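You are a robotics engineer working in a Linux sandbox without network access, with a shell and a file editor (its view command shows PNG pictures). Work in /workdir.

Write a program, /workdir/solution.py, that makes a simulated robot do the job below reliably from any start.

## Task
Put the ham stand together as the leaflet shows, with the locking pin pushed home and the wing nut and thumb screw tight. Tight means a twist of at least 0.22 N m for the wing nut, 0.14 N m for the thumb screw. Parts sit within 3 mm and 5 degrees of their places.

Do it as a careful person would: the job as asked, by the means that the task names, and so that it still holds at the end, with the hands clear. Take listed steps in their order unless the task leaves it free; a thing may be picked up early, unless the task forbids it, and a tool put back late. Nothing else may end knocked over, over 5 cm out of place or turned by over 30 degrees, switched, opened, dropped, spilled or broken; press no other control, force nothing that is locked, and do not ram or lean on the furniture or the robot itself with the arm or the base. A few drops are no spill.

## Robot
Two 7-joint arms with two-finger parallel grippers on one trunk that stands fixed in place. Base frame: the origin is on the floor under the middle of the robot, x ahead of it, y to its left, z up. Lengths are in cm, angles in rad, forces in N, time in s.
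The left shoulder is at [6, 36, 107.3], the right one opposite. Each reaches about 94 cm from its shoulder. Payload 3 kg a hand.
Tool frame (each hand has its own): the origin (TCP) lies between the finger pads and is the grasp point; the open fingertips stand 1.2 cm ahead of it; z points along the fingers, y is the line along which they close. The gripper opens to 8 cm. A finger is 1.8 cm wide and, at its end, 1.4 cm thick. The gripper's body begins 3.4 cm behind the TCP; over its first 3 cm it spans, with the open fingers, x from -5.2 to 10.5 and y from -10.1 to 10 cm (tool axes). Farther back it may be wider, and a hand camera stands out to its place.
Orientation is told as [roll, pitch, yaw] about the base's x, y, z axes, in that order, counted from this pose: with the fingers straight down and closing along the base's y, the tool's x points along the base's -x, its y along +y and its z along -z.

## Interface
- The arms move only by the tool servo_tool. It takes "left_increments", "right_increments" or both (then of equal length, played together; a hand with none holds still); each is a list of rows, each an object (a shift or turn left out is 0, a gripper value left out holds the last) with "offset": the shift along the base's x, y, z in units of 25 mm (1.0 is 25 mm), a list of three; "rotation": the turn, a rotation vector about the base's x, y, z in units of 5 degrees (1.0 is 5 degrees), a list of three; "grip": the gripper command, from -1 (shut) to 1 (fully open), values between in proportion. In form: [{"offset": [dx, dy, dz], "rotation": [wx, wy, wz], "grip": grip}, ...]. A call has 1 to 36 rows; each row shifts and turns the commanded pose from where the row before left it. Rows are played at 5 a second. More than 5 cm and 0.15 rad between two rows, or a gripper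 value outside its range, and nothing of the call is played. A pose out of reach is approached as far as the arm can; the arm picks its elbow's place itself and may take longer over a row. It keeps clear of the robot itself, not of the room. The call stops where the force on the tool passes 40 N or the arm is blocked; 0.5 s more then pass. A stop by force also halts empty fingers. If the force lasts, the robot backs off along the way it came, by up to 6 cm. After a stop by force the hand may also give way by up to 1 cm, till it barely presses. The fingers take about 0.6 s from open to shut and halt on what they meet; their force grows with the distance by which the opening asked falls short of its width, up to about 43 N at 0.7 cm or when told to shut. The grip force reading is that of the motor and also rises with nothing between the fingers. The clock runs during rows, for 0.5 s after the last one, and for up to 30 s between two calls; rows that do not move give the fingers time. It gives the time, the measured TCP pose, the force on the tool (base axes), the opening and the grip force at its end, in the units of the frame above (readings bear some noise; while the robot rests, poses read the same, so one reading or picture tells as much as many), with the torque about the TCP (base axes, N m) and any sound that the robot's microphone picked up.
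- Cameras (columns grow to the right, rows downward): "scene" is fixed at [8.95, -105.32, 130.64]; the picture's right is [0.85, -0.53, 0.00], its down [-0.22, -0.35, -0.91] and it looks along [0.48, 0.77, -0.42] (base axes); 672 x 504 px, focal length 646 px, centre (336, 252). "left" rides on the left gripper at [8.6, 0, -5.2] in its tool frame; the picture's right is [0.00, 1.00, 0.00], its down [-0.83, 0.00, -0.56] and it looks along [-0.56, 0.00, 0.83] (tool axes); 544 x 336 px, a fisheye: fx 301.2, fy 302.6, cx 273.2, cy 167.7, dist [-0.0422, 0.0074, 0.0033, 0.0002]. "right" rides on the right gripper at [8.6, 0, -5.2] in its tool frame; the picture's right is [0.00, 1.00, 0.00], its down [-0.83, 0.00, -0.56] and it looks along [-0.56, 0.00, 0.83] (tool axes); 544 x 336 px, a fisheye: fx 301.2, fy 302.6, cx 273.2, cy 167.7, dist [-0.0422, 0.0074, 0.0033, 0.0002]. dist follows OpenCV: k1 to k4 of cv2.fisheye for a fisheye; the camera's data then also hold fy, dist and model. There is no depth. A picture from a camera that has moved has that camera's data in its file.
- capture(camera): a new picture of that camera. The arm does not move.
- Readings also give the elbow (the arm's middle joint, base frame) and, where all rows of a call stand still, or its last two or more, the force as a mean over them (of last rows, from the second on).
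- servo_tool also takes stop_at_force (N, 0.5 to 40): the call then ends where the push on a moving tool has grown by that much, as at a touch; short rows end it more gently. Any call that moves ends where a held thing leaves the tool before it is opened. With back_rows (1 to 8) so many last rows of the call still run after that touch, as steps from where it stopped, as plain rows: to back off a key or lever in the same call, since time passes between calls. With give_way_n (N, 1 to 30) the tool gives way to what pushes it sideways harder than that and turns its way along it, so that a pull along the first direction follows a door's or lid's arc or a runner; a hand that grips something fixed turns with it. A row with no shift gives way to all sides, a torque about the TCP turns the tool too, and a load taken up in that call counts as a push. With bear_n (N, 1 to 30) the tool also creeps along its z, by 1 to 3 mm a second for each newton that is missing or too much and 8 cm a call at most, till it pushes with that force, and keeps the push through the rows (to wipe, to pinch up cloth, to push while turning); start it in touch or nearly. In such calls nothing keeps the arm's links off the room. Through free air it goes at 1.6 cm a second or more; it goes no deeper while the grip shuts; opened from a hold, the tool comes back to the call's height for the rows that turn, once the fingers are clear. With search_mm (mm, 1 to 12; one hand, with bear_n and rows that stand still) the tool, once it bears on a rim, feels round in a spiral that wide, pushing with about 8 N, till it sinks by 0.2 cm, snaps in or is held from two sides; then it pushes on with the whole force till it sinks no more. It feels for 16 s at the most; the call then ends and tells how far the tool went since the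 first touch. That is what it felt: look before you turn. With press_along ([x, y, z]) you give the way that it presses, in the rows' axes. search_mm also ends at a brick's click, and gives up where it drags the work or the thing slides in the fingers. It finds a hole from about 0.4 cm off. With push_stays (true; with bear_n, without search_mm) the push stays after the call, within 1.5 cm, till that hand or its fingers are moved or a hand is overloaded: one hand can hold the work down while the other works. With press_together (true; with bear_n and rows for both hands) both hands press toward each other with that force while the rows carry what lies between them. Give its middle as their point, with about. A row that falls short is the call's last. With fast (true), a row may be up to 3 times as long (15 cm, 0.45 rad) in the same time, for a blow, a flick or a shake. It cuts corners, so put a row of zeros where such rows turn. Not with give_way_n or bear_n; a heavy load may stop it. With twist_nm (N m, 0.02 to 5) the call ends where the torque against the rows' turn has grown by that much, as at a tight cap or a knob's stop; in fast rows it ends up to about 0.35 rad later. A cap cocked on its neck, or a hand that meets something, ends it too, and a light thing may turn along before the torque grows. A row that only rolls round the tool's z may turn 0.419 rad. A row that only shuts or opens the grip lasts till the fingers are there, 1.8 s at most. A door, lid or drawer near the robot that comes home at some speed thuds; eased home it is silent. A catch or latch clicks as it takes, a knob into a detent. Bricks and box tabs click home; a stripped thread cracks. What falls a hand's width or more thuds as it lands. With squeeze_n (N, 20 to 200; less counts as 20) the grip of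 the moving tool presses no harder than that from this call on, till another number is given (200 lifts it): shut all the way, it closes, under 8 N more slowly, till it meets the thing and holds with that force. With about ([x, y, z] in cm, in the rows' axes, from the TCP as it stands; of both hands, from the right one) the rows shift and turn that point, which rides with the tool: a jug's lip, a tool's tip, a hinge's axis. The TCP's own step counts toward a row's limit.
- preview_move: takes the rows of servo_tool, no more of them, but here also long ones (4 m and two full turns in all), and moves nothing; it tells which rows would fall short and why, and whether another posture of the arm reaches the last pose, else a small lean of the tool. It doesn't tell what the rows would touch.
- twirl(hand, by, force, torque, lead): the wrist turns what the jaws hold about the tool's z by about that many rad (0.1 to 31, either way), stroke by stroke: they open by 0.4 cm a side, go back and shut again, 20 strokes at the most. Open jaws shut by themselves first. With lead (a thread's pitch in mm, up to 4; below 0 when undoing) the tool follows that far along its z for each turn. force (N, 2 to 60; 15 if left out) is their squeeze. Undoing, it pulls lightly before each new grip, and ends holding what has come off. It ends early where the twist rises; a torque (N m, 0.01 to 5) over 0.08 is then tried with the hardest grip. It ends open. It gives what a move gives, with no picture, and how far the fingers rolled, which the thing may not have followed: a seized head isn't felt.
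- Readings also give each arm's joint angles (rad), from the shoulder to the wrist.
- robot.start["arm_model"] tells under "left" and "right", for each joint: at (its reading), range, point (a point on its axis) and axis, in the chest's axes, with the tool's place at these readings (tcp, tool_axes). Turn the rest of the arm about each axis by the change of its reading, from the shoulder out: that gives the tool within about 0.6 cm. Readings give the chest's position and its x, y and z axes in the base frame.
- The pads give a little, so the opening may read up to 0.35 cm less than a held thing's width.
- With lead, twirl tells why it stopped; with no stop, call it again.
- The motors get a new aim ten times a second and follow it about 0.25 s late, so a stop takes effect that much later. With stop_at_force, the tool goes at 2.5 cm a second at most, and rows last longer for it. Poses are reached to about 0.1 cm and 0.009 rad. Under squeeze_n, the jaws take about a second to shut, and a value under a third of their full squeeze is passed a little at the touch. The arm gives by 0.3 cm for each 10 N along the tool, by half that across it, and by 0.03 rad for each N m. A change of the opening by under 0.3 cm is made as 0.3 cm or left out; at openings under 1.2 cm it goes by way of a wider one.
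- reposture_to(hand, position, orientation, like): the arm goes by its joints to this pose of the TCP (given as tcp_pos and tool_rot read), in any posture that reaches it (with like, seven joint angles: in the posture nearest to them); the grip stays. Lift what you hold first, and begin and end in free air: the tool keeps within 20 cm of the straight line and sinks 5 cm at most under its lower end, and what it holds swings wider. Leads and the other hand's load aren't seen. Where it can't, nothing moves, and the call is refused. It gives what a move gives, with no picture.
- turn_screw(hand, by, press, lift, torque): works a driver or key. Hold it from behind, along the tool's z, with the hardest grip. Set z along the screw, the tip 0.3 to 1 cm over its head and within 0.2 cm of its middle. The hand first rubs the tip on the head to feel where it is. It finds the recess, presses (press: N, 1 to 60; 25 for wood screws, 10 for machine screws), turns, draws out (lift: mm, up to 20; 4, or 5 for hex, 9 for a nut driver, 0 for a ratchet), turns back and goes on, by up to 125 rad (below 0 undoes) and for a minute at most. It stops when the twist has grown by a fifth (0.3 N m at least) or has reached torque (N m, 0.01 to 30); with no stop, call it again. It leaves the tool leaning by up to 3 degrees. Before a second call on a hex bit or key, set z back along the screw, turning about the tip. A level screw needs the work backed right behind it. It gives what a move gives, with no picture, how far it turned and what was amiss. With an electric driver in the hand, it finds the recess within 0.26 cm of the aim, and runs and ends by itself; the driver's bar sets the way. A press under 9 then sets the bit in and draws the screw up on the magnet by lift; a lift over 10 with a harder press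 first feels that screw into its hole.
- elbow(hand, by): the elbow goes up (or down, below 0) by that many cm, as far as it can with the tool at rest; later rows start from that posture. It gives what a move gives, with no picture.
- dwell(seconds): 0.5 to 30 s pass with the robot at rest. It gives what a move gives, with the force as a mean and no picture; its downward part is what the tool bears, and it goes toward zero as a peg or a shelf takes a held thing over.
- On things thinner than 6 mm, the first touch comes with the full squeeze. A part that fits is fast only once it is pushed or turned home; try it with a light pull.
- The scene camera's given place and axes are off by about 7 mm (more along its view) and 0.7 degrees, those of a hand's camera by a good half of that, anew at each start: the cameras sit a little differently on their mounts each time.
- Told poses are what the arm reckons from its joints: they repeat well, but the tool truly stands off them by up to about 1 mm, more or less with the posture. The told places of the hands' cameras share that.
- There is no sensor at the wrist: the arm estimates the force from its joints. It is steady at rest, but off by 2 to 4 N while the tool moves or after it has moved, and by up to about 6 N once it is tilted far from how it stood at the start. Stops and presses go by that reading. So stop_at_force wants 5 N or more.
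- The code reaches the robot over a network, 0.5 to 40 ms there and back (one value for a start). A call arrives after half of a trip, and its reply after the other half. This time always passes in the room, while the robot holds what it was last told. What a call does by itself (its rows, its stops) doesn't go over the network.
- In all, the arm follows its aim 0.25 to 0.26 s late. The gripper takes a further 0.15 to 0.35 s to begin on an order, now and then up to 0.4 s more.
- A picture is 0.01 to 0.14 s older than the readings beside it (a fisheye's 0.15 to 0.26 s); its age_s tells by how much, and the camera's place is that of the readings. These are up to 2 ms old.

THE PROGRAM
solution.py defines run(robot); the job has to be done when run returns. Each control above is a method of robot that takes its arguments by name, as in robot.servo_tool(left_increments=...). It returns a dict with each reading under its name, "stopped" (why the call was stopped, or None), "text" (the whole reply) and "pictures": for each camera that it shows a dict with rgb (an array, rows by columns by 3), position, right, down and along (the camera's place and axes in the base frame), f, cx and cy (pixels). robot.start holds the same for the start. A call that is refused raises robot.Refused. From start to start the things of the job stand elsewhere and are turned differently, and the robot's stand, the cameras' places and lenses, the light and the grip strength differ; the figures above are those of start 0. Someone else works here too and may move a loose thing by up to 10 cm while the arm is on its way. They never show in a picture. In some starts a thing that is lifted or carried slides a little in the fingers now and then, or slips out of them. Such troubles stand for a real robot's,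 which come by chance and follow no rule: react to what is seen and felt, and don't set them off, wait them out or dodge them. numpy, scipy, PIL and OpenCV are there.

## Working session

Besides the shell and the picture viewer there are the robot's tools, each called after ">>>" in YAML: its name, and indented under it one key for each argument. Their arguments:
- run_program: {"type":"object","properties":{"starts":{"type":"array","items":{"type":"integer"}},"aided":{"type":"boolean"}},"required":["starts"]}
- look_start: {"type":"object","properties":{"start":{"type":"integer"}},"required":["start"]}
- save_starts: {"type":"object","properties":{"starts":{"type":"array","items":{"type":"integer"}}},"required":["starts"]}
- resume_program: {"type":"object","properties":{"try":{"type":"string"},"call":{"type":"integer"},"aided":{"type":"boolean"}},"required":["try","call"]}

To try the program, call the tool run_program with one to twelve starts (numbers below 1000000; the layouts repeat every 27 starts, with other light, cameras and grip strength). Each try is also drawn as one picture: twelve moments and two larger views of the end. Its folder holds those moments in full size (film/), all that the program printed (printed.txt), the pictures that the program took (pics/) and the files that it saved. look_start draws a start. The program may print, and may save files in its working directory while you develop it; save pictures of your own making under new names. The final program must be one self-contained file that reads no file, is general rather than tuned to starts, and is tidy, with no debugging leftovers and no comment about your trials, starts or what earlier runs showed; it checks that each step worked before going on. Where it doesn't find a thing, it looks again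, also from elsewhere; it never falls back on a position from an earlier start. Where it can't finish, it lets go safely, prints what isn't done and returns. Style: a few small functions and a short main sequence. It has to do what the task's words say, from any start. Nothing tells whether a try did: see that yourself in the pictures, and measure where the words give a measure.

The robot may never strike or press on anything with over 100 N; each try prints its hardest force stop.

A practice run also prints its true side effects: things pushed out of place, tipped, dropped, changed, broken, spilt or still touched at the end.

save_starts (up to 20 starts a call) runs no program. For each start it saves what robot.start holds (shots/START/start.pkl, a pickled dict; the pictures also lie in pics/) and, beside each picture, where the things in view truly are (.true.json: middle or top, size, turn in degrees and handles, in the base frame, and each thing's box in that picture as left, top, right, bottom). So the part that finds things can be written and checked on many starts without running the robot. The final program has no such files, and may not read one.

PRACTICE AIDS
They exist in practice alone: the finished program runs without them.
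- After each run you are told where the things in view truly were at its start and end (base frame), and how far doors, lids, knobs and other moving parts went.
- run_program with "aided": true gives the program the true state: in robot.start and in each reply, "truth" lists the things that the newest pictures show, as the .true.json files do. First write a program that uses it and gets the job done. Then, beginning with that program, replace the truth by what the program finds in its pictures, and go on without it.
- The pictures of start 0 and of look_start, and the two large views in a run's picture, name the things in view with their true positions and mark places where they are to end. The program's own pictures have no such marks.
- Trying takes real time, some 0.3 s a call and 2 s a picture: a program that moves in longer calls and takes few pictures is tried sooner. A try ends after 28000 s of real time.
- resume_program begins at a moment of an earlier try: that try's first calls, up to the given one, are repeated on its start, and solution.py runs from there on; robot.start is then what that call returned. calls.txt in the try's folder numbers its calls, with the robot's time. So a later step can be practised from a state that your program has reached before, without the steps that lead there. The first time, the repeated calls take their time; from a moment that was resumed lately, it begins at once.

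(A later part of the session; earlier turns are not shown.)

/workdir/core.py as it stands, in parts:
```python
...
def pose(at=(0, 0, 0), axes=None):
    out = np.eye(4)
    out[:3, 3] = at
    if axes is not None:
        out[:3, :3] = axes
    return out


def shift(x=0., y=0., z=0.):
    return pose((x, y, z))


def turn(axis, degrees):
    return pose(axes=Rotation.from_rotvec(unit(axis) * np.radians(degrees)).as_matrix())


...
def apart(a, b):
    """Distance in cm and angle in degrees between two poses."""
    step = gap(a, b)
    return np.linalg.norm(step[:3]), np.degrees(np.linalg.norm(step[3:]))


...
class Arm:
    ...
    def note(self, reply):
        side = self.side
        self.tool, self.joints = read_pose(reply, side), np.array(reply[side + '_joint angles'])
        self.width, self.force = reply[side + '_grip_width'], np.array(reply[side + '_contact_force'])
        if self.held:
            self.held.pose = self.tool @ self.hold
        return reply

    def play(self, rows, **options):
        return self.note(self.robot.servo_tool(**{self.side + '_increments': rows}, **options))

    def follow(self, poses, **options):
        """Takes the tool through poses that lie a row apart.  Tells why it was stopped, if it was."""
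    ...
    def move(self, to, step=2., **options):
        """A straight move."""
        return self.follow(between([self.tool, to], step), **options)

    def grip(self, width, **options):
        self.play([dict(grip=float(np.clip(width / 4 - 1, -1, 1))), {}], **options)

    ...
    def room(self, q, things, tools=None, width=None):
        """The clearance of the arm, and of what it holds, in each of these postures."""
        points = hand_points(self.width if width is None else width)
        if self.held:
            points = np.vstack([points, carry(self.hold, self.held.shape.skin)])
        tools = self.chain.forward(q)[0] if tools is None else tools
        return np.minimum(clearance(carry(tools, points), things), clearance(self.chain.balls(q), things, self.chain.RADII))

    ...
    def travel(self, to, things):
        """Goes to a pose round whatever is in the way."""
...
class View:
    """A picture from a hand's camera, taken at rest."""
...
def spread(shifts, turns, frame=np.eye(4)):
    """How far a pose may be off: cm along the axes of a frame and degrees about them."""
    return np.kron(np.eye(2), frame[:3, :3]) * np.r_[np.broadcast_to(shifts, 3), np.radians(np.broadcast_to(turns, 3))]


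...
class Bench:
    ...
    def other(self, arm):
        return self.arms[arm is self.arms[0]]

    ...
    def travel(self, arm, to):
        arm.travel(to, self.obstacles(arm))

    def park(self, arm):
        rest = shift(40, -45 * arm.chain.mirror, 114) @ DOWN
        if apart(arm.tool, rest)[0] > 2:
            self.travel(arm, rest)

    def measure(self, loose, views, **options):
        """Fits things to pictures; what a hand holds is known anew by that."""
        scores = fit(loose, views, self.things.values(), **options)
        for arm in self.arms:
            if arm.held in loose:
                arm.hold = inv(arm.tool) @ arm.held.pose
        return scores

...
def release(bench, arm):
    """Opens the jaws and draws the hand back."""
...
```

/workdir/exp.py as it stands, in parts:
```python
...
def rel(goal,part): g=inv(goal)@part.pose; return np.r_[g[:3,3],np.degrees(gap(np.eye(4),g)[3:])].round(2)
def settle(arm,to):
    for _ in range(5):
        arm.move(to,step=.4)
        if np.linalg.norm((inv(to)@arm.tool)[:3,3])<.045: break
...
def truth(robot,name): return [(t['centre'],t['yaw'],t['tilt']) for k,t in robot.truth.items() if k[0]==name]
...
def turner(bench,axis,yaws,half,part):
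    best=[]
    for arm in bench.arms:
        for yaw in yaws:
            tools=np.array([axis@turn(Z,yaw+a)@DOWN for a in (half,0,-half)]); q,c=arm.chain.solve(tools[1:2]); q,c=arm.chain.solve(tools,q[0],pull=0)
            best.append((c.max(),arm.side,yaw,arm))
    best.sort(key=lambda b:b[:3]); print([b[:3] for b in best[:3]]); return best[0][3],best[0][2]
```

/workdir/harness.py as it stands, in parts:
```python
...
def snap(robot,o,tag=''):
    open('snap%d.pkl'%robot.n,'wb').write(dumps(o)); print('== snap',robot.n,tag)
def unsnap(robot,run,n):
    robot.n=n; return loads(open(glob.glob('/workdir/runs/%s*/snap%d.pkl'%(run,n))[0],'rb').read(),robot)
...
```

```bash
cd /workdir; cat harness.py fake.py lay.py build.py solution.py t13.py t8.py v1.py v2.py; ls runs; python tab.py | head -60
```

```text
"dev only: logging, snapshots and truth seeds"
import sys,os,pickle,io,time,traceback,glob
sys.path.insert(0,'/workdir')
import core
from core import *
from lay import NAMES,SH,truepose,layout
np.set_printoptions(precision=3,suppress=True,linewidth=200)
SHAPES={k:v for k,v in vars(core).items() if isinstance(v,Solid)}
class Robot:
    def __init__(s,r): s.r=r; s.start=r.start; s.Refused=r.Refused; s.n=0; s.truth={}; s.texts=[]; s.up(r.start)
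    def up(s,r):
        for t in r.get('truth',[]) or []: s.truth[t['name'],round(t['centre'][1]/4) if 'block' in t['name'] else 0]=t
        s.last=r
    def __getattr__(s,k):
        f=getattr(s.r,k)
        def g(**kw):
            r=f(**kw); s.n+=1; s.up(r)
            ex=[l for l in r['text'].split('\n') if l.strip() and 'joints allow' not in l and not l.startswith(('left_','right_','chest','clock'))]
            ex=[l.replace("the commanded pose now lies on the row's line, as far along as the tool got","").replace("the force on the tool changed by as much as was asked","force") for l in ex]
            if ex and k not in('capture','preview_move'): print('   [%d %s] %s'%(s.n,k,' | '.join(ex)[:400]))
            return r
        return g
def dumps(o):
    f=io.BytesIO(); p=pickle.Pickler(f); ids={id(v):k for k,v in SHAPES.items()}
    p.persistent_id=lambda x:'robot' if isinstance(x,Robot) else ids.get(id(x)); p.dump(o); return f.getvalue()
def loads(b,robot=None):
    u=pickle.Unpickler(io.BytesIO(b)); u.persistent_load=lambda k:robot if k=='robot' else SHAPES[k]; return u.load()
LOG=[]; CUR={}
_init=View.__init__
def init(s,arm):
    _init(s,arm); b=CUR.get('bench')
    LOG.append(dict(n=arm.robot.n,side=arm.side,lens=s.lens,tool=s.tool,width=arm.width,mount=arm.mount,held=arm.held and arm.held.name,tag=CUR.get('tag'),things={k:t.pose for k,t in b.things.items()} if b else {},truth=list(arm.robot.truth.values())))
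    s.log=LOG[-1]
View.__init__=init
_fit=core.fit
def fit2(loose,views,others,**kw):
    r=_fit(loose,views,others,**kw)
    for v in views:
        if hasattr(v,'log'): v.log.setdefault('fits',{}).update({t.name:(t.pose,float(x)) for t,x in zip(loose,r)}); v.log['mount']=v.arm.mount
    return r
core.fit=fit2
def snap(robot,o,tag=''):
    open('snap%d.pkl'%robot.n,'wb').write(dumps(o)); print('== snap',robot.n,tag)
def unsnap(robot,run,n):
    robot.n=n; return loads(open(glob.glob('/workdir/runs/%s*/snap%d.pkl'%(run,n))[0],'rb').read(),robot)
def main(go):
    def run(robot):
        t=time.time()
        try: go(Robot(robot))
        except Exception: print(traceback.format_exc()[-900:])
        finally: pickle.dump(LOG,open('log.pkl','wb')); print('real %.0fs'%(time.time()-t))
    return run
def seed(bench,s):
    bench.things=layout(s%27)
    for t in bench.things.values():
        if getattr(t.shape,'fold',1)==ROUND and abs(t.pose[2,2])<.95:
            z=t.pose[:3,2]; y=unit(np.cross(Z,z)); t.pose[:3,:3]=np.c_[np.cross(y,z),y,z]
def whichstart(): return int(os.getcwd().split('start')[-1].split('_')[0])
class Offline(View):
    def __init__(s,l,arm=None):
        s.lens,s.tool,s.error,s.log=l['lens'],l['tool'],np.zeros(6),l
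        s.arm=arm or type('A',(),dict(mount=l['mount'],side=l['side']))()
        s.blinds=[Thing('finger',FINGER_SOLID,s.tool@f) for f in fingers(l['width'])]
        s.image=cv2.GaussianBlur(255*(s.lens['rgb'].astype(np.float32)/255)**1.5,(0,0),.7); s.size=np.array(s.image.shape[1::-1])
def things_of(l,fitted=True):
    T={k:Thing(k,SH[k],p) for k,p in l['things'].items()}
    if fitted:
        for k,(p,_) in l.get('fits',{}).items():
            if k in SH: T[k]=Thing(k,SH[k],p)
    return T
def picture(v,things,others=(),size=520,crop=None,gamma=.7,pad=15,label='',dots=True):
    from PIL import Image,ImageDraw
    uv=[v.outline(t,others)[1] for t in things]; lo,hi=np.zeros(2,int),v.size
    if crop is not None:
        c=np.vstack([v.pixels(carry(t.pose,t.shape.corners)) if isinstance(t,Thing) else v.pixels(np.array(t)) for t in crop]); lo=np.clip(c.min(0)-pad,0,v.size-20).astype(int); hi=np.clip(c.max(0)+pad,lo+20,v.size).astype(int)
    k=size/max(hi-lo); a=(255*(v.lens['rgb'][lo[1]:hi[1],lo[0]:hi[0]]/255.)**gamma).astype(np.uint8)
    im=Image.fromarray(a).resize((int((hi[0]-lo[0])*k),int((hi[1]-lo[1])*k)),Image.BICUBIC); d=ImageDraw.Draw(im)
    if dots:
      for u,col in zip(uv,itertools.cycle([(0,255,0),(255,0,255),(0,255,255),(255,255,0)])):
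        for x,y in (u-lo+.5)*k: d.rectangle([x-.5,y-.5,x+.5,y+.5],fill=col)
    d.text((2,2),label,fill=(255,0,0)); return im
def tile(ims,f='/tmp/a.png',width=1600):
    from PIL import Image
    x=y=h=0; pos=[]
    for im in ims:
        if x+im.width>width: x=0;y+=h+2;h=0
        pos.append((x,y)); x+=im.width+2; h=max(h,im.height)
    W=Image.new('RGB',(width,y+h))
    for im,p in zip(ims,pos): W.paste(im,p)
    W.save(f)
def getlog(run): return pickle.load(open(glob.glob('/workdir/runs/%s*/log.pkl'%run)[0],'rb'))
"dev only: kinematic stand-in for the robot; no pictures"
from harness import *
import harness
class Fake(Robot):
    class Refused(Exception): pass
    def __init__(s,k):
        s.start=pickle.load(open(f'/workdir/shots/{k}/start.pkl','rb')); s.s={a:b for a,b in s.start.items() if a not in('pictures','arm_model')}; s.n=0; s.truth={}; s.rows=0; s.last=s.s
        s.ch={h:Chain(s.start,h) for h in('left','right')}; s.want=0; s.worst=(9,None)
        for h,c in s.ch.items(): c.low,c.high=np.transpose(s.start['arm_model'][h]['range'])+[[.03],[-.03]]; c.low[3]=.5
    def dwell(s,**k): s.n+=1; return dict(s.s,stopped=None,text='')
    def capture(s,camera): s.n+=1; return dict(pictures={camera:s.start['pictures'][camera]})
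    def servo_tool(s,about=None,**k):
        s.n+=1
        for h,c in s.ch.items():
            rows=k.get(h+'_increments'); 
            if not rows: continue
            assert len(rows)<=36
            T=read_pose(s.s,h); q=np.array(s.s[h+'_joint angles']); s.rows+=len(rows)
            for r in rows:
                st=np.r_[np.array(r.get('offset',(0,0,0)))*2.5,np.radians(r.get('rotation',(0,0,0)))*5]
                assert np.linalg.norm(st[:3])<5 and np.linalg.norm(st[3:])<.42
                T=nudge(T,st); q=c.solve(T[None],q,pull=0,rounds=3)[0][0]
                if 'grip' in r: s.s[h+'_grip_width']=max((r['grip']+1)*4,s.want-.08 if r['grip']<=-1 else 0)
            T=c.forward(q[None])[0][0]; s.s[h+'_tcp_pos']=list(T[:3,3]); s.s[h+'_tool_rot']=list(Rotation.from_matrix((T@turn(Y,180))[:3,:3]).as_euler('xyz')); s.s[h+'_joint angles']=list(q)
        return dict(s.s,stopped=None,text='')
core.fit=lambda loose,*a,**k:np.ones(len(loose))*.5
def fromsnap(run,n):
    k=int(glob.glob('/workdir/runs/%s*'%run)[0].split('start')[-1]); robot=Fake(k%27); bench=unsnap(robot,run,n)
    for a in bench.arms:
        h=a.side; robot.s.update({h+'_tcp_pos':list(a.tool[:3,3]),h+'_tool_rot':list(Rotation.from_matrix((a.tool@turn(Y,180))[:3,:3]).as_euler('xyz')),h+'_joint angles':list(a.joints),h+'_grip_width':a.width})
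    return robot,bench
Fake.twirl=lambda s,**k:dict(s.s,stopped=None,text='')
"true layouts from saved shots (dev only)"
import json,glob,pickle
from core import *
NAMES={'ham stand base':'base','upright arm':'upright','locking pin':'pin','steel spike':'spike','drip dish':'dish','hoof collar':'collar','brass washer':'washer','wing nut':'wing nut','thumb screw':'thumb screw','ham stand parts board':'board','cradle block':'block'}
SH={'base':BASE,'board':BOARD,'block':BLOCK,**{n:k[0] for n,k in LEAFLET.items()}}
def truepose(t):
    n=NAMES[t['name']]; sh=SH[n]; R=turn(Z,t['yaw'])@turn(X,t.get('tilt',0))
    if n=='pin': R=turn(Z,t['yaw'])@turn(X,90)
    return shift(*t['centre'])@R@shift(*-sh.middle)
def truths(s):
    T={}
    for k in (s,s+27,s-27):
      for f in glob.glob(f'/workdir/shots/{k}/pics/*.true.json'):
        for t in json.load(open(f))['things']:
            if t['name'] in NAMES: T.setdefault((t['name'],round(t['centre'][1]/4) if 'block' in t['name'] else 0),t)
    return list(T.values())
def layout(s):
    out={}
    for t in sorted(truths(s),key=lambda t:t['centre'][1]):
        n=NAMES[t['name']]; m=n if n!='block' else ('first block' if 'first block' not in out else 'second block')
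        out[m]=Thing(m,SH[n],truepose(t))
    return out
import sys,glob
files=sorted(glob.glob('/workdir/src/*.py'))
src=''.join(open(f).read() for f in files)
open('/workdir/core.py','w').write(src)
if 'final' in sys.argv: open('/workdir/solution.py','w').write(src)
import sys; sys.path.insert(0,'/workdir')
from exp import *
@main
def run(robot):
    bench=unsnap(robot,'016',171); CUR['bench']=bench; T=bench.things
    arm=bench.arms[0]
    for a in bench.arms: a.note(robot.start)
    part=arm.held; goal=T['upright'].pose@LEAFLET['wing nut'][2]@turn(Z,90); at=lambda z:goal@shift(z=z)@inv(arm.hold)
    if abs(rel(goal,part)[5])>90: goal=goal@turn(Z,180)
    tz=lambda:robot.last[arm.side+'_wrist_torque'][2]
    settle(arm,at(1.55)); arm.play([{}]*8,bear_n=5); release(bench,arm)
    seatp=T['upright'].pose@LEAFLET['wing nut'][2]
    arm,yaw=turner(bench,seatp@shift(z=2.5),[180],45,part); bench.park(bench.other(arm)); arm.grip(5.4)
    tool=lambda h,a:seatp@shift(z=2+h)@turn(Z,yaw+a)@DOWN
    bench.travel(arm,tool(4.5,45)); bench.measure({T['upright']:spread((.2,.2,.1),.7),part:spread(.2,3)},[View(arm)]); seatp=T['upright'].pose@LEAFLET['wing nut'][2]
    h=.85
    for k in range(36):
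        arm.move(tool(h,45)); arm.grip(0,squeeze_n=30); w=arm.width; t0=tz(); h=max(0,h-.033); a=arm.tool
        st=roll(arm,90,twist_nm=.35)['stopped']; print(k,w,arm.width,round(apart(a,arm.tool)[1]),arm.force,t0,tz())
        if st and 'torque' in st and h<.3: break
        arm.play([dict(grip=.35)]+[dict(rotation=list(-arm.tool[:3,2]*apart(a,arm.tool)[1]/20))]*4)
    View(arm); print(truth(robot,'wing nut')); snap(robot,bench,'tight')
    arm.grip(5.4); View(arm); print(truth(robot,'wing nut')); arm.move(tool(0,45)); t0=tz(); arm.grip(0,squeeze_n=40); print('w',arm.width,t0,tz()); a=arm.tool
    for k in range(12):
        roll(arm,4); print(round(apart(a,arm.tool)[1]),tz(),arm.width,end=' | ')
        if tz()-t0>.5: break
    View(arm); print(truth(robot,'wing nut'),truth(robot,'ham stand base'))
    arm.grip(5.4); arm.move(arm.tool@shift(z=-4)); part.pose=seatp
    arm,goal=bring(bench,'thumb screw'); part=arm.held; at=lambda z:goal@shift(z=z)@inv(arm.hold); print('tilt',arm.tool[2,2])
    settle(arm,at(2.6)); arm.play([{}]*8,bear_n=5,press_along=[0,0,-1]); print('bear',rel(goal,part),arm.force); View(arm); print(truth(robot,'thumb screw'))
    release(bench,arm); View(arm); print(truth(robot,'thumb screw')); snap(robot,bench,'screw set')
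from fake import *
import exp,contextlib
_pick=exp.pick
def pick(bench,leg,part): leg.arm.robot.want=leg.grasp.width; _pick(bench,leg,part)
exp.pick=pick; exp.snap=lambda*a:0
if ':' in sys.argv[1]:
    rb,bn=fromsnap(sys.argv[1].split(':')[0],int(sys.argv[1].split(':')[1])); exp.unsnap=lambda*a:bn; rb.start={**rb.start,**rb.s}
else: rb=Fake(int(sys.argv[1])%27)
src=open('solution.py').read().replace('@main','').replace('whichstart()',sys.argv[1]); g={}; exec(src,g); g['run'](rb)
from fake import *
import exp,contextlib
_pick=exp.pick
def pick(bench,leg,part):
    leg.arm.robot.want=leg.grasp.width; T=leg.source.pose@leg.grasp.tool; CUR['txt']+=leg.arm.side[0]; _pick(bench,leg,part); CUR['txt']+='%.0f'%np.degrees(np.arccos(-leg.arm.tool[2,2].clip(-1,1)))
exp.pick=pick; exp.snap=lambda*a:0
for s in map(int,sys.argv[1:]):
    robot=Fake(s); bench=Bench(robot); seed(bench,s); t0=time.time(); CUR['txt']=''
    with contextlib.redirect_stdout(io.StringIO()):
      exp.calibrate(bench)
      for n in LEAFLET:
        CUR['txt']+=' '+n[:5]+':'
        try:
            arm,goal=exp.bring(bench,n); part=arm.held; arm.move(goal@inv(arm.hold)); release(bench,arm); part.pose=goal
        except Trouble as e:
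            CUR['txt']+='FAIL(%s@%s)'%(str(e)[:22],'/'.join(f.name for f in traceback.extract_tb(e.__traceback__)[2:4])); open('/tmp/fail_%d_%s.pkl'%(s,n[:3]),'wb').write(dumps((bench,robot.s)))
            for a in bench.arms: a.held=None; robot.s.update({k:v for k,v in robot.start.items() if k.startswith(a.side)}); a.note(robot.s)
            bench.things[n].pose=bench.things[LEAFLET[n][1]].pose@LEAFLET[n][2]
    print(s,'%.0fs n%d r%d'%(time.time()-t0,robot.n,robot.rows),CUR['txt'],flush=True); LOG.clear()
from harness import *
L=getlog(sys.argv[1]); ims=[]; size=int(sys.argv[3]) if len(sys.argv)>3 else 530
for i in eval(sys.argv[2]):
    l=L[i]; v=Offline(l); T=things_of(l); f=[T[k] for k in l.get('fits',{}) if k in T]
    crop=[t for t in f if t.name not in('base','board','upright')] if len(sys.argv)>4 else None
    ims.append(picture(v,f,T.values(),size,crop or None,pad=int(sys.argv[4]) if len(sys.argv)>4 else 0,label='%d n%d %s %s'%(i%len(L),l['n'],l['side'],l['tag'])))
tile(ims); print(len(L))
from harness import *
L=getlog(sys.argv[1]); ims=[]; size=int(sys.argv[3]); dots=len(sys.argv)<6
for i in eval(sys.argv[2]):
    l=L[i]; v=Offline(l); T=things_of(l); f=[T[k] for k in l.get('fits',{}) if k in T]
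    ims.append(picture(v,f,T.values(),size,f,pad=int(sys.argv[4]),label='%d %s'%(i%len(L),l['tag']),dots=dots))
tile(ims); print(len(L))
002_start1
004_start0
005_start0
006_start0
007_start0
008_start10
009_start10
010_start10
011_start10
012_start10
013_start10
014_start10
015_start37
016_start37
017_start37
018_start37
019_start37
020_start37
021_start37
== 0 board [66.5, 27.0, 81.7] -90.0 L [47.26, 26.42, 107.89] R [40.67, -5.45, 110.11] chest [0.0, 0.0, 107.31] cam [   8.95 -105.32  130.64]
    washer(-8.0,-10.8,2.4|-90,0) pot(-2.5,31.0,10.0|-40,0) block(9.9,-4.5,3.6|-90,0) block(9.9,-12.5,3.6|-90,0) dish(-7.8,10.5,2.4|-90,0) base(-2.6,-40.6,3.5|-86,0) collar(0.5,4.5,5.3|-90,0) pin(-5.9,-5.0,3.2|-90,0) spike(3.0,-14.5,2.9|-90,0) screw(-3.5,-14.5,2.5|-90,0) arm(8.5,10.1,12.4|-90,0) nut(5.2,-6.8,2.1|88,118)
== 1 board [66.5, 7.0, 81.7] -90.0 L [52.27, 8.66, 113.67] R [49.33, -36.5, 113.82] chest [0.0, 0.0, 107.3] cam [  0.72 -90.96 171.16]
    washer(-8.0,-10.8,2.4|-90,0) pot(-2.5,31.0,10.0|-40,0) block(9.9,-4.5,3.6|-90,0) block(9.9,-12.5,3.6|-90,0) dish(-9.1,3.4,2.4|94,0) base(3.3,-40.8,3.5|-92,0) collar(0.5,4.5,5.3|-90,0) pin(-5.9,-5.0,3.2|-90,0) spike(3.0,-14.5,2.9|-90,0) screw(-3.5,-14.5,2.5|-90,0) arm(8.5,10.1,12.4|-90,0) nut(3.2,12.9,2.1|5,118)
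== 2 board [66.5, 22.0, 81.7] -90.0 L [52.85, 33.21, 115.62] R [67.2, -18.1, 112.41] chest [0.0, -0.01, 107.29] cam [ 111.96 -108.4   133.51]
    dough(19.3,-51.7,2.2|180,21) dough(26.5,-51.8,2.3|-180,24) washer(-8.0,-10.8,2.4|-90,0) pot(-2.5,31.0,10.0|-40,0) block(9.9,-4.5,3.6|-90,0) block(9.9,-12.5,3.6|-90,0) dish(-7.8,10.5,2.4|-90,0) base(0.7,-39.8,3.5|92,0) collar(0.5,4.5,5.3|-90,0) pin(-5.8,-5.0,3.2|-90,0) dish(23.5,-32.0,1.8|180,0) spike(3.0,-14.5,2.9|-90,0) screw(-3.5,-14.5,2.5|-90,0) arm(11.4,7.6,12.4|104,0) nut(-13.6,-11.0,1.1|-179,90)
== 3 board [71.5, 12.0, 81.7] -90.0 L [66.25, 16.88, 110.31] R [48.85, -25.11, 107.55] chest [-0.01, -0.02, 107.31] cam [  23.79 -120.42  127.9 ]
    washer(-8.0,-10.8,2.4|-90,0) table(23.5,9.0,1.8|180,0) pot(-2.5,31.0,10.0|-40,0) block(9.9,-4.5,3.6|-90,0) block(9.9,-12.5,3.6|-90,0) dish(-7.8,10.5,2.4|-90,0) base(1.3,-39.6,3.5|-90,0) collar(0.5,4.5,5.3|-90,0) pin(-5.8,-5.0,3.2|-90,0) tomato(18.2,-9.0,2.4|-150,8) tomato(23.6,-1.8,2.5|-120,5) spike(3.0,-14.5,2.9|-90,0) screw(-3.5,-14.5,2.5|-90,0) arm(8.5,10.1,12.4|-90,0) nut(-13.4,-12.4,1.1|17,82)
== 4 board [66.5, 27.0, 81.7] -90.0 L [57.37, 39.63, 111.52] R [51.14, -11.84, 107.04] chest [0.01, -0.01, 107.3] cam [ -7.35 -80.48 150.27]
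    dough(19.3,-51.7,2.2|180,21) washer(-8.0,-10.8,2.4|-90,0) pot(-2.5,31.0,10.0|-40,0) block(9.9,-4.5,3.6|-90,0) block(9.9,-12.5,3.6|-90,0) dish(-7.8,10.5,2.4|-90,0) base(-6.5,-39.5,3.5|91,0) collar(0.5,4.5,5.3|-90,0) pin(-5.8,-5.0,3.2|-90,0) spike(3.0,-14.5,2.9|-90,0) screw(-3.5,-14.5,2.5|-90,0) arm(8.5,10.1,12.4|-90,0) tablet(13.5,32.0,0.3|-155,0) tablet(13.5,35.0,0.3|-175,0) nut(-11.5,-10.2,2.1|94,118)
== 5 board [71.5, 17.0, 81.7] -90.0 L [56.87, 25.47, 114.29] R [62.72, -20.96, 108.79] chest [0.01, -0.0, 107.29] cam [ -10.46 -123.42  177.72]
    dough(19.3,-51.7,2.2|180,21) washer(-8.0,-10.8,2.4|-90,0) pot(-2.5,31.0,10.0|-40,0) block(9.9,-4.5,3.6|-90,0) block(9.9,-12.5,3.6|-90,0) dish(-11.6,7.1,2.4|103,0) base(-2.4,-42.3,3.5|-89,0) collar(0.5,4.5,5.3|-90,0) pin(-5.8,-5.0,3.2|-90,0) dish(23.5,-32.0,1.8|180,0) spike(3.0,-14.5,2.9|-90,0) screw(-3.5,-14.5,2.5|-90,0) arm(8.5,10.1,12.4|-90,0) nut(3.9,-7.2,2.1|-43,118)
== 6 board [71.5, 17.0, 81.7] -90.0 L [64.41, 24.82, 107.58] R [61.38, -19.18, 107.13] chest [0.0, -0.01, 107.31] cam [ -7.47  -0.48 151.54]
    washer(-8.0,-10.8,2.4|-90,0) table(23.7,8.9,1.8|179,0) pot(-2.5,31.0,10.0|-40,0) block(9.9,-4.5,3.6|-90,0) block(9.9,-12.5,3.6|-90,0) dish(-12.0,12.1,2.4|-86,0) base(0.3,-40.0,3.5|-94,0) collar(2.1,4.8,5.3|178,0) pin(-5.8,-5.0,3.2|-90,0) tomato(18.2,-9.0,2.4|-150,8) tomato(23.6,-1.8,2.5|-120,5) spike(3.0,-14.5,2.9|-90,0) screw(-3.5,-14.5,2.5|-90,0) arm(25.3,11.9,5.2|82,90) nut(1.7,-6.0,2.1|95,118)
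== 7 board [71.5, 7.0, 81.7] -90.0 L [63.32, 23.15, 109.99] R [46.31, -22.69, 113.26] chest [-0.01, 0.0, 107.31] cam [ 123.68 -104.87  157.17]
    washer(-8.0,-10.8,2.4|-90,0) pot(-2.5,31.0,10.0|-40,0) block(9.9,-4.5,3.6|-90,0) block(9.9,-12.5,3.6|-90,0) dish(-7.8,10.5,2.4|-90,0) base(-1.1,-41.4,3.5|-98,0) collar(0.5,4.5,5.3|-90,0) pin(-5.9,-5.0,3.2|-90,0) bread(20.9,26.2,1.5|-146,16) spike(3.0,-14.5,2.9|-90,0) screw(-3.5,-14.5,2.5|-90,0) arm(8.5,10.1,12.4|-90,0) tablet(13.5,32.0,0.3|-155,0) tablet(13.5,35.0,0.3|-175,0) nut(9.3,3.1,2.1|172,118)
== 8 board [66.5, 22.0, 81.7] -90.0 L [60.83, 31.65, 115.88] R [51.61, -18.28, 115.4] chest [0.0, 0.0, 107.3] cam [  14.71 -112.74  115.6 ]
    washer(-8.0,-10.8,2.4|-90,0) pot(-2.5,31.0,10.0|-40,0) block(9.9,-4.5,3.6|-90,0) block(9.9,-12.5,3.6|-90,0) dish(-7.8,10.5,2.4|-90,0) base(5.3,-41.3,3.5|-91,0) collar(0.5,4.5,5.3|-90,0) pin(-5.8,-5.0,3.2|-90,0) spike(3.0,-14.5,2.9|-90,0) screw(-10.9,-28.9,1.1|174,69) arm(10.0,5.7,12.4|44,0) nut(4.6,-2.5,2.1|176,118)
== 9 board [71.5, 12.0, 81.7] -90.0 L [49.93, 19.03, 108.5] R [50.45, -22.13, 110.73] chest [0.01, 0.0, 107.29] cam [  -0.5  -129.92  177.72]
    washer(-8.0,-10.8,2.4|-90,0) pot(-2.5,31.0,10.0|-40,0) block(9.9,-4.5,3.6|-90,0) block(9.9,-12.5,3.6|-90,0) dish(-12.0,10.5,2.4|99,0) base(-1.0,-39.8,3.5|-94,0) collar(0.0,12.8,5.3|-149,0) pin(-5.8,-5.0,3.2|-90,0) spike(3.0,-14.5,2.9|-90,0) screw(-3.5,-14.5,2.5|-90,0) arm(8.5,10.1,12.4|-90,0) nut(-8.5,0.5,2.5|0,0)
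== 10 board [71.5, 27.0, 81.7] -90.0 L [45.17, 28.2, 109.95] R [55.94, -18.4, 112.65] chest [-0.0, 0.01, 107.27] cam [116.44 -85.53 162.13]
    washer(-8.0,-10.8,2.4|-90,0) pot(-2.5,31.0,10.0|-40,0) block(9.9,-4.5,3.6|-90,0) block(9.9,-12.5,3.6|-90,0) dish(-7.8,10.5,2.4|-90,0) base(1.3,-42.0,3.5|-91,0) collar(0.5,4.5,5.3|-90,0) pin(-5.8,-5.0,3.2|-90,0) spike(3.0,-14.5,2.9|-90,0) screw(-13.5,-19.1,1.5|-147,94) arm(8.5,10.1,12.4|-90,0) nut(-8.5,0.5,2.5|0,0)
== 11 board [71.5, 17.0, 81.7] -90.0 L [51.33, 21.09, 114.31] R [48.34, -17.24, 107.9] chest [0.02, 0.01, 107.31] cam [  17.63 -108.85  151.68]
    washer(-8.0,-10.8,2.4|-90,0) pot(-2.5,31.0,10.0|-40,0) block(9.9,-4.5,3.6|-90,0) block(9.9,-12.5,3.6|-90,0) dish(-7.8,10.5,2.4|-90,0) base(-1.6,-41.1,3.5|-97,0) collar(0.5,4.5,5.3|-90,0) pin(-5.8,-5.0,3.2|-90,0) spike(3.0,-14.5,2.9|-90,0) screw(-3.5,-14.5,2.5|-90,0) arm(8.5,10.1,12.4|-90,0) nut(5.0,-9.3,2.1|-140,118)
== 12 board [76.5, 22.0, 81.7] -90.0 L [48.92, 21.33, 109.34] R [58.26, -25.4, 112.53] chest [0.0, -0.01, 107.28] cam [ -7.38  -0.56 151.73]
    washer(-8.0,-10.8,2.4|-90,0) block(9.9,-4.5,3.6|-90,0) block(9.9,-12.5,3.6|-90,0) dish(-7.8,10.5,2.4|-90,0) base(-1.8,-42.3,3.5|-89,0) collar(0.9,10.2,5.3|-95,0) pin(-5.8,-5.0,3.2|-90,0) spike(3.0,-14.5,2.9|-90,0) screw(-3.5,-14.5,2.5|-90,0) arm(8.5,10.1,12.4|-90,0) nut(3.5,-9.0,2.1|70,118)
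== 13 board [66.5, 27.0, 81.7] -90.0 L [56.82, 36.27, 109.57] R [63.45, -11.75, 107.95] chest [0.01, -0.0, 107.29] cam [116.47 -79.77 170.51]
    dough(19.3,-51.7,2.2|180,21) dough(26.5,-51.8,2.3|-180,24) washer(-8.0,-10.8,2.4|-90,0) pot(-2.5,31.0,10.0|-40,0) block(9.9,-4.5,3.6|-90,0) block(9.9,-12.5,3.6|-90,0) dish(-7.8,10.5,2.4|-90,0) base(-1.2,-40.1,3.5|-96,0) collar(0.5,4.5,5.3|-90,0) pin(-5.8,-5.0,3.2|-90,0) dish(23.5,-32.0,1.8|180,0) spike(3.0,-14.5,2.9|-90,0) screw(-3.5,-14.5,2.5|-90,0) arm(9.8,7.7,12.4|79,0) nut(-1.7,-9.8,2.1|-175,118)
== 14 board [71.5, 12.0, 81.7] -90.0 L [55.92, 18.68, 113.66] R [54.74, -21.73, 107.25] chest [-0.01, -0.01, 107.3] cam [  7.36 -97.59 166.59]
    washer(-8.0,-10.8,2.4|-90,0) pot(-2.5,31.0,10.0|-40,0) block(9.9,-4.5,3.6|-90,0) block(9.9,-12.5,3.6|-90,0) dish(-10.5,8.3,2.4|7,0) base(-6.1,-41.8,3.5|-82,0) collar(0.5,4.5,5.3|-90,0) pin(-5.8,-5.0,3.2|-90,0) spike(3.0,-14.5,2.9|-90,0) screw(-13.3,-16.3,1.6|-159,96) arm(8.5,10.1,12.4|-90,0) nut(-13.8,-7.6,1.1|-101,147)
== 15 board [71.5, 12.0, 81.7] -90.0 L [55.52, 24.85, 106.95] R [53.9, -32.34, 111.02] chest [0.01, 0.02, 107.32] cam [  12.3  -119.76  135.55]
    washer(-8.0,-10.8,2.4|-90,0) pot(-2.5,31.0,10.0|-40,0) block(9.9,-4.5,3.6|-90,0) block(9.9,-12.5,3.6|-90,0) dish(-7.8,10.5,2.4|-90,0) base(-0.2,-40.9,3.5|-86,0) collar(0.5,4.5,5.3|-90,0) pin(-5.9,-5.0,3.2|-90,0) spike(3.0,-14.5,2.9|-90,0) screw(-3.5,-14.5,2.5|-90,0) arm(8.5,10.1,12.4|-90,0) tablet(13.5,32.0,0.3|-155,0) nut(-6.4,-0.1,2.1|-117,118)
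== 16 board [71.5, 17.0, 81.7] -90.0 L [45.61, 24.39, 113.53] R [62.91, -27.67, 115.55] chest [-0.02, 0.01, 107.31] cam [ 16.51 -80.77 175.82]
    dough(19.3,-51.7,2.2|180,21) washer(-8.0,-10.8,2.4|-90,0) pot(-2.5,31.0,10.0|-40,0) block(9.9,-4.5,3.6|-90,0) block(9.9,-12.5,3.6|-90,0) dish(-7.8,10.5,2.4|-90,0) base(0.8,-39.9,3.5|-90,0) collar(0.5,4.5,5.3|-90,0) pin(-5.9,-5.0,3.2|-90,0) spike(3.0,-14.5,2.9|-90,0) screw(-3.5,-14.5,2.5|-90,0) arm(8.5,10.1,12.4|-90,0) nut(-6.1,1.5,2.1|-113,118)
== 17 board [71.5, 27.0, 81.7] -90.0 L [55.64, 39.62, 111.18] R [57.28, -11.9, 109.48] chest [0.0, -0.01, 107.3] cam [ -21.57 -124.68  127.66]
    dough(19.3,-51.7,2.2|180,21) washer(-8.0,-10.8,2.4|-90,0) pot(-2.5,31.0,10.0|-40,0) block(9.9,-4.5,3.6|-90,0) block(9.9,-12.5,3.6|-90,0) dish(-7.8,10.5,2.4|-90,0) base(-2.5,-41.0,3.5|-92,0) collar(0.5,4.5,5.3|-90,0) pin(-5.8,-5.0,3.2|-90,0) spike(-13.4,-15.7,2.3|122,0) screw(-3.5,-14.5,2.5|-90,0) arm(8.5,10.1,12.4|-90,0) nut(4.1,-11.6,2.1|172,118)
== 18 board [66.5, 12.0, 81.7] -90.0 L [64.52, 16.85, 115.18] R [47.75, -25.95, 114.33] chest [-0.0, 0.0, 107.29] cam [  3.19 -92.66 164.51]
    washer(-8.0,-10.8,2.4|-90,0) table(23.5,9.0,1.8|180,0) pot(-2.5,31.0,10.0|-40,0) block(9.9,-4.5,3.6|-90,0) block(9.9,-12.5,3.6|-90,0) dish(-7.8,10.5,2.4|-90,0) base(-3.6,-40.7,3.5|-97,0) collar(0.5,4.5,5.3|-90,0) pin(-5.9,-5.0,3.2|-90,0) tomato(18.2,-9.0,2.4|-150,8) tomato(23.6,-1.8,2.5|-120,5) spike(3.0,-14.5,2.9|-90,0) screw(-3.5,-14.5,2.5|-90,0) arm(8.5,10.1,12.4|-90,0) nut(-13.6,0.1,1.1|176,88)
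== 19 board [76.5, 22.0, 81.7] -90.0 L [52.68, 21.11, 112.25] R [55.73, -16.24, 107.28] chest [-0.02, 0.01, 107.3] cam [  1.56  56.94 131.04]
    washer(-8.0,-10.8,2.4|-90,0) block(9.9,-4.5,3.6|-90,0) block(9.9,-12.5,3.6|-90,0) dish(-7.8,10.5,2.4|-90,0) base(0.1,-40.6,3.5|-92,0) collar(0.5,4.5,5.3|-90,0) pin(-5.8,-5.0,3.2|-90,0) spike(3.0,-14.5,2.9|-90,0) screw(-3.5,-14.5,2.5|-90,0) arm(8.5,10.1,12.4|-90,0) nut(3.4,-9.2,2.1|-14,118)
== 20 board [66.5, 7.0, 81.7] -90.0 L [67.59, 16.81, 115.1] R [44.48, -31.58, 111.97] chest [0.01, 0.0, 107.31] cam [ 109.54 -115.47  151.91]
    washer(-8.0,-10.8,2.4|-90,0) table(23.5,9.0,1.8|180,0) pot(-2.5,31.0,10.0|-40,0) block(9.9,-4.5,3.6|-90,0) block(9.9,-12.5,3.6|-90,0) dish(-11.8,5.4,2.4|103,0) base(-2.9,-40.5,3.5|-81,0) collar(0.9,9.4,5.3|-82,0) pin(-5.8,-5.0,3.2|-90,0) tomato(23.6,-1.8,2.5|-120,5) tomato(18.2,-9.0,2.4|-150,8) spike(3.0,-14.5,2.9|-90,0) screw(-3.5,-14.5,2.5|-90,0) arm(8.5,10.1,12.4|-90,0) nut(4.5,-4.6,2.1|158,118)
== 21 board [71.5, 27.0, 81.7] -90.0 L [54.12, 31.35, 108.69] R [55.42, -13.75, 110.77] chest [-0.02, 0.02, 107.3] cam [ 118.83 -107.43  128.65]
    washer(-8.0,-10.7,2.4|-90,0) pot(-2.5,31.0,10.0|-40,0) block(9.9,-4.5,3.6|-90,0) block(9.9,-12.5,3.6|-90,0) dish(-7.8,10.5,2.4|-90,0) base(-0.5,-40.1,3.5|-91,0) collar(0.5,4.6,5.3|-90,0) pin(-5.8,-5.0,3.2|-90,0) spike(3.0,-14.5,2.9|-90,0) screw(-3.5,-14.5,2.5|-90,0) arm(5.2,13.2,12.4|-14,0) nut(15.0,5.8,0.8|85,97)
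== 22 board [66.5, 27.0, 81.7] -90.0 L [48.83, 29.74, 110.15] R [40.49, -6.58, 107.21] chest [-0.01, -0.01, 107.3] cam [ 111.37 -110.01  115.35]
    washer(-8.0,-10.8,2.4|-90,0) pot(-2.5,31.0,10.0|-40,0) block(9.9,-4.5,3.6|-90,0) block(9.9,-12.5,3.6|-90,0) dish(-10.6,4.7,2.4|178,0) base(2.1,-40.3,3.5|104,0) collar(0.5,4.5,5.3|-90,0) pin(-5.9,-5.0,3.2|-90,0) spike(3.0,-14.5,2.9|-90,0) screw(-3.5,-14.5,2.5|-90,0) arm(8.5,10.1,12.4|-90,0) nut(9.6,2.0,2.1|171,118)
== 23 board [76.5, 22.0, 81.7] -90.0 L [55.8, 33.37, 108.13] R [58.62, -13.74, 113.03] chest [-0.01, -0.0, 107.32] cam [  -4.87 -113.84  176.2 ]
    washer(-8.0,-10.8,2.4|-90,0) pot(-2.5,31.0,10.0|-40,0) block(9.9,-4.5,3.6|-90,0) block(9.9,-12.5,3.6|-90,0) dish(-7.8,10.5,2.4|-90,0) base(-3.0,-40.5,3.5|-94,0) collar(0.5,4.5,5.3|-90,0) pin(-5.8,-5.0,3.2|-90,0) spike(3.0,-14.5,2.9|-90,0) screw(-3.5,-14.5,2.5|-90,0) arm(8.5,10.1,12.4|-90,0) nut(-8.5,0.5,2.5|0,0)
== 24 board [66.5, 17.0, 81.7] -90.0 L [58.69, 29.4, 105.61] R [62.62, -27.47, 108.18] chest [-0.0, 0.01, 107.27] cam [117.77 -84.12 171.58]
    dough(19.3,-51.7,2.2|180,21) washer(-8.0,-10.8,2.4|-90,0) table(23.5,9.0,1.8|180,0) pot(-2.5,31.0,10.0|-40,0) block(9.9,-4.5,3.6|-90,0) block(9.9,-12.5,3.6|-90,0) dish(-7.8,10.5,2.4|-90,0) base(-4.8,-41.6,3.5|-96,0) collar(1.6,4.3,5.3|-87,0) pin(-5.8,-5.0,3.2|-90,0) spike(-13.5,-17.5,2.3|-52,0) screw(-3.5,-14.5,2.5|-90,0) arm(9.0,6.4,12.4|93,0) tablet(13.5,32.0,0.3|-155,0) nut(-8.5,0.5,2.5|0,0)
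== 25 board [66.5, 12.0, 81.7] -90.0 L [49.05, 21.49, 105.61] R [56.27, -32.34, 106.68] chest [0.0, 0.0, 107.29] cam [-10.03 -86.15 163.12]
    dough(19.3,-51.7,2.2|180,21) dough(26.5,-51.7,2.3|-180,24) washer(-8.0,-10.8,2.4|-90,0) pot(-2.5,31.0,10.0|-40,0) block(9.9,-4.5,3.6|-90,0) block(9.9,-12.5,3.6|-90,0) dish(-10.6,9.6,2.4|-81,0) base(5.5,-40.9,3.5|90,0) collar(0.5,4.5,5.3|-90,0) pin(-5.9,-5.0,3.2|-90,0) dish(23.5,-32.0,1.8|180,0) spike(3.0,-14.5,2.9|-90,0) screw(-3.5,-14.5,2.5|-90,0) arm(8.5,10.1,12.4|-90,0) nut(-10.8,-2.0,2.1|1,118)
== 26 board [71.5, 7.0, 81.7] -90.0 L [52.37, 19.54, 114.16] R [52.49, -27.58, 114.76] chest [0.01, 0.01, 107.29] cam [  15.82 -127.54  114.99]
    washer(-8.0,-10.8,2.4|-90,0) pot(-2.5,31.0,10.0|-40,0) block(9.9,-4.5,3.6|-90,0) block(9.9,-12.5,3.6|-90,0) dish(-7.8,10.5,2.4|-90,0) base(2.8,-41.4,3.5|-83,0) collar(0.5,4.5,5.3|-90,0) pin(-5.9,-5.0,3.2|-90,0) spike(3.0,-14.5,2.9|-90,0) screw(-13.0,-14.9,1.7|170,99) arm(8.5,10.1,12.4|-90,0) nut(-9.6,-0.2,2.1|-131,118)
== 27 board [66.5, 27.0, 81.7] -90.0 L [59.27, 32.71, 106.0] R [52.89, -7.57, 113.82] chest [0.01, -0.0, 107.3] cam [ 10.55 -86.12 164.22]
    washer(-8.0,-10.8,2.4|-90,0) table(23.5,9.0,1.8|180,0) pot(-2.5,31.0,10.0|-40,0) block(9.9,-4.5,3.6|-90,0) block(9.9,-12.5,3.6|-90,0) dish(-7.8,10.5,2.4|-90,0) base(-2.6,-40.6,3.5|-86,0) collar(0.5,4.5,5.3|-90,0) pin(-5.9,-5.0,3.2|-90,0) tomato(18.2,-9.0,2.4|-150,8) tomato(23.6,-1.8,2.5|-120,5) spike(3.0,-14.5,2.9|-90,0) screw(-3.5,-14.5,2.5|-90,0) arm(8.5,10.1,12.4|-90,0) nut(5.2,-6.8,2.1|88,118)
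== 28 board [66.5, 7.0, 81.7] -90.0 L [55.22, 19.1, 112.71] R [52.88, -33.52, 108.72] chest [0.01, 0.02, 107.31] cam [   7.56 -111.51  155.53]
    dough(19.3,-51.7,2.2|180,21) washer(-8.0,-10.8,2.4|-90,0) pot(-2.5,31.0,10.0|-40,0) block(9.9,-4.5,3.6|-90,0) block(9.9,-12.5,3.6|-90,0) dish(-9.1,3.4,2.4|94,0) base(3.3,-40.8,3.5|-92,0) collar(0.5,4.5,5.3|-90,0) pin(-5.8,-5.0,3.2|-90,0) spike(3.0,-14.5,2.9|-90,0) screw(-3.5,-14.5,2.5|-90,0) arm(8.5,10.1,12.4|-90,0) nut(3.2,12.9,2.1|5,118)
== 29 board [66.5, 22.0, 81.7] -90.0 L [45.67, 27.91, 114.22] R [64.23, -14.63, 106.97] chest [-0.01, 0.0, 107.3] cam [118.74 -65.19 177.68]
    dough(19.3,-51.7,2.2|180,21) dough(26.5,-51.8,2.3|-180,24) washer(-8.0,-10.8,2.4|-90,0) pot(-2.5,31.0,10.0|-40,0) block(9.9,-4.5,3.6|-90,0) block(9.9,-12.5,3.6|-90,0) dish(-7.8,10.5,2.4|-90,0) base(0.7,-39.8,3.5|92,0) collar(0.5,4.5,5.3|-90,0) pin(-5.8,-5.0,3.2|-90,0) dish(23.5,-32.0,1.8|180,0) spike(3.0,-14.5,2.9|-90,0) screw(-3.5,-14.5,2.5|-90,0) arm(11.4,7.6,12.4|104,0) nut(-13.6,-11.0,1.1|-179,90)Exception ignored on flushing sys.stdout:
BrokenPipeError: [Errno 32] Broken pipe
```

View /workdir/start0/pics/000_scene.png

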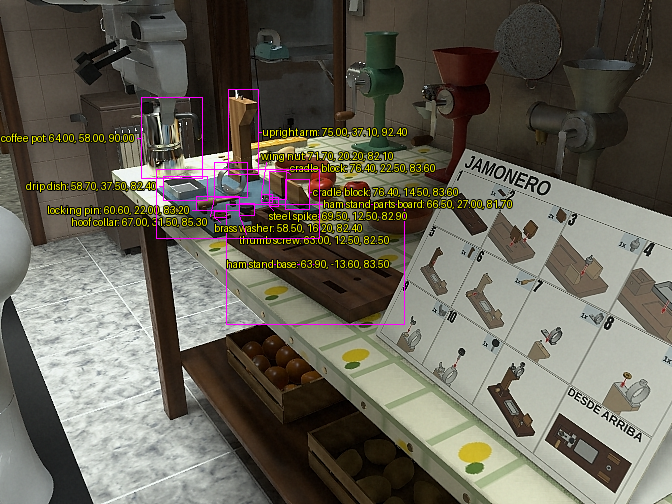

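```bash
cd /workdir; cat > solution.py <<'EOF'
import sys; sys.path.insert(0,'/workdir')
from exp import *
@main
def run(robot):
    bench=unsnap(robot,'016',171); CUR['bench']=bench; T=bench.things
    arm=bench.arms[0]
    for a in bench.arms: a.note(robot.start)
    part=arm.held; goal=T['upright'].pose@LEAFLET['wing nut'][2]@turn(Z,90); at=lambda z:goal@shift(z=z)@inv(arm.hold)
    if abs(rel(goal,part)[5])>90: goal=goal@turn(Z,180)
    tz=lambda:robot.last[arm.side+'_wrist_torque'][2]
    settle(arm,at(1.55)); arm.play([{}]*8,bear_n=5); release(bench,arm)
    seatp=T['upright'].pose@LEAFLET['wing nut'][2]
    arm,yaw=turner(bench,seatp@shift(z=2.5),[180],45,part); bench.park(bench.other(arm)); arm.grip(5.4)
    tool=lambda h,a:seatp@shift(z=1.6+h)@turn(Z,yaw+a)@turn(Y,15)@DOWN
    print('room',[arm.room(arm.joints[None],[T['collar'],T['upright'],T['washer']],tool(0,a)[None],w)[0].round(2) for a in(45,0,-45) for w in(5.4,1.5)])
    bench.travel(arm,tool(4.5,45)); bench.measure({T['upright']:spread((.2,.2,.1),.7),part:spread(.2,3)},[View(arm)]); seatp=T['upright'].pose@LEAFLET['wing nut'][2]
    h=.85; arm.move(tool(h,45),step=1)
    for k in range(36):
        arm.grip(0,squeeze_n=20); w=arm.width; t0=tz(); h=max(0,h-.035); a=arm.tool; c=robot.last.get('clock',0)
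        st=arm.follow([tool(h,x) for x in np.linspace(45,-45,13)[1:]],twist_nm=.35); an=apart(a,arm.tool)[1]; print(k,c,w,arm.width,round(an),arm.force,t0,tz())
        if st and 'torque' in st and h<.3: break
        arm.grip(5.4); arm.follow([tool(h,x) for x in np.linspace(45-an,45,13)[1:]])
        if k%6==5: View(arm); print(truth(robot,'wing nut'))
    View(arm); print(truth(robot,'wing nut')); snap(robot,bench,'tight')
    arm.grip(5.4); View(arm); print(truth(robot,'wing nut'))
    for sq in (20,20,40):
        arm.follow([tool(h,x) for x in np.linspace(45-an,45,13)[1:]]); t0=tz(); arm.grip(0,squeeze_n=sq); print('w',arm.width,t0,tz()); a=arm.tool
        for k in range(12):
            arm.move(tool(0,45-4*k-4)); an=apart(a,arm.tool)[1]; print(round(an),tz(),arm.width,end=' | ')
            if tz()-t0>.9: break
        arm.grip(5.4); View(arm); print(truth(robot,'wing nut'),truth(robot,'ham stand base'))
    arm.move(shift(z=4)@arm.tool); part.pose=seatp; snap(robot,bench,'nut done')
EOF
python t13.py 016:171 | head -5
```

```text
[(np.float64(0.03905379495141982), 'right', 180), (np.float64(inf), 'left', 180)]
room [np.float64(0.51), np.float64(0.16), np.float64(0.94), np.float64(0.16), np.float64(0.53), np.float64(0.16)]
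0 0.0 0.0 0.0 90 [0. 0. 0.] 0.0 0.0
1 0.0 0.0 0.0 90 [0. 0. 0.] 0.0 0.0
2 0.0 0.0 0.0 90 [0. 0. 0.] 0.0 0.0Traceback (most recent call last):
  File "/workdir/t13.py", line 9, in <module>
    src=open('solution.py').read().replace('@main','').replace('whichstart()',sys.argv[1]); g={}; exec(src,g); g['run'](rb)
                                                                                                               ~~~~~~~~^^^^
  File "<string>", line 27, in run
  File "/workdir/core.py", line 421, in follow
    stopped = self.play([dict(offset=list(s[:3] / 2.5), rotation=list(np.degrees(s[3:]) / 5)) for s in steps], **options)['stopped']
              ~~~~~~~~~^^^^^^^^^^^^^^^^^^^^^^^^^^^^^^^^^^^^^^^^^^^^^^^^^^^^^^^^^^^^^^^^^^^^^^^^^^^^^^^^^^^^^^^^^^^^^^^^^^
  File "/workdir/core.py", line 414, in play
    return self.note(self.robot.servo_tool(**{self.side + '_increments': rows}, **options))
                     ~~~~~~~~~~~~~~~~~~~~~^^^^^^^^^^^^^^^^^^^^^^^^^^^^^^^^^^^^^^^^^^^^^^^^
  File "/workdir/fake.py", line 21, in servo_tool
    assert np.linalg.norm(st[:3])<5 and np.linalg.norm(st[3:])<.42
           ^^^^^^^^^^^^^^^^^^^^^^^^^^^^^^^^^^^^^^^^^^^^^^^^^^^^^^^
AssertionError
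```

```bash
cd /workdir; sed -i 's/        arm.follow(\[tool(h,x) for x in np.linspace(45-an,45,13)\[1:\]\]); t0=tz()/        arm.move(tool(h,45)); t0=tz()/' solution.py; python t13.py 016:171 | tail -3 | cut -c1-200
```

```text
4 0.0 0.0 | 8 0.0 0.0 | 12 0.0 0.0 | 16 0.0 0.0 | 20 0.0 0.0 | 24 0.0 0.0 | 28 0.0 0.0 | 32 0.0 0.0 | 36 0.0 0.0 | 40 0.0 0.0 | 44 0.0 0.0 | 48 0.0 0.0 | [] []
w 0.0 0.0 0.0
4 0.0 0.0 | 8 0.0 0.0 | 12 0.0 0.0 | 16 0.0 0.0 | 20 0.0 0.0 | 24 0.0 0.0 | 28 0.0 0.0 | 32 0.0 0.0 | 36 0.0 0.0 | 40 0.0 0.0 | 44 0.0 0.0 | 48 0.0 0.0 | [] []
```

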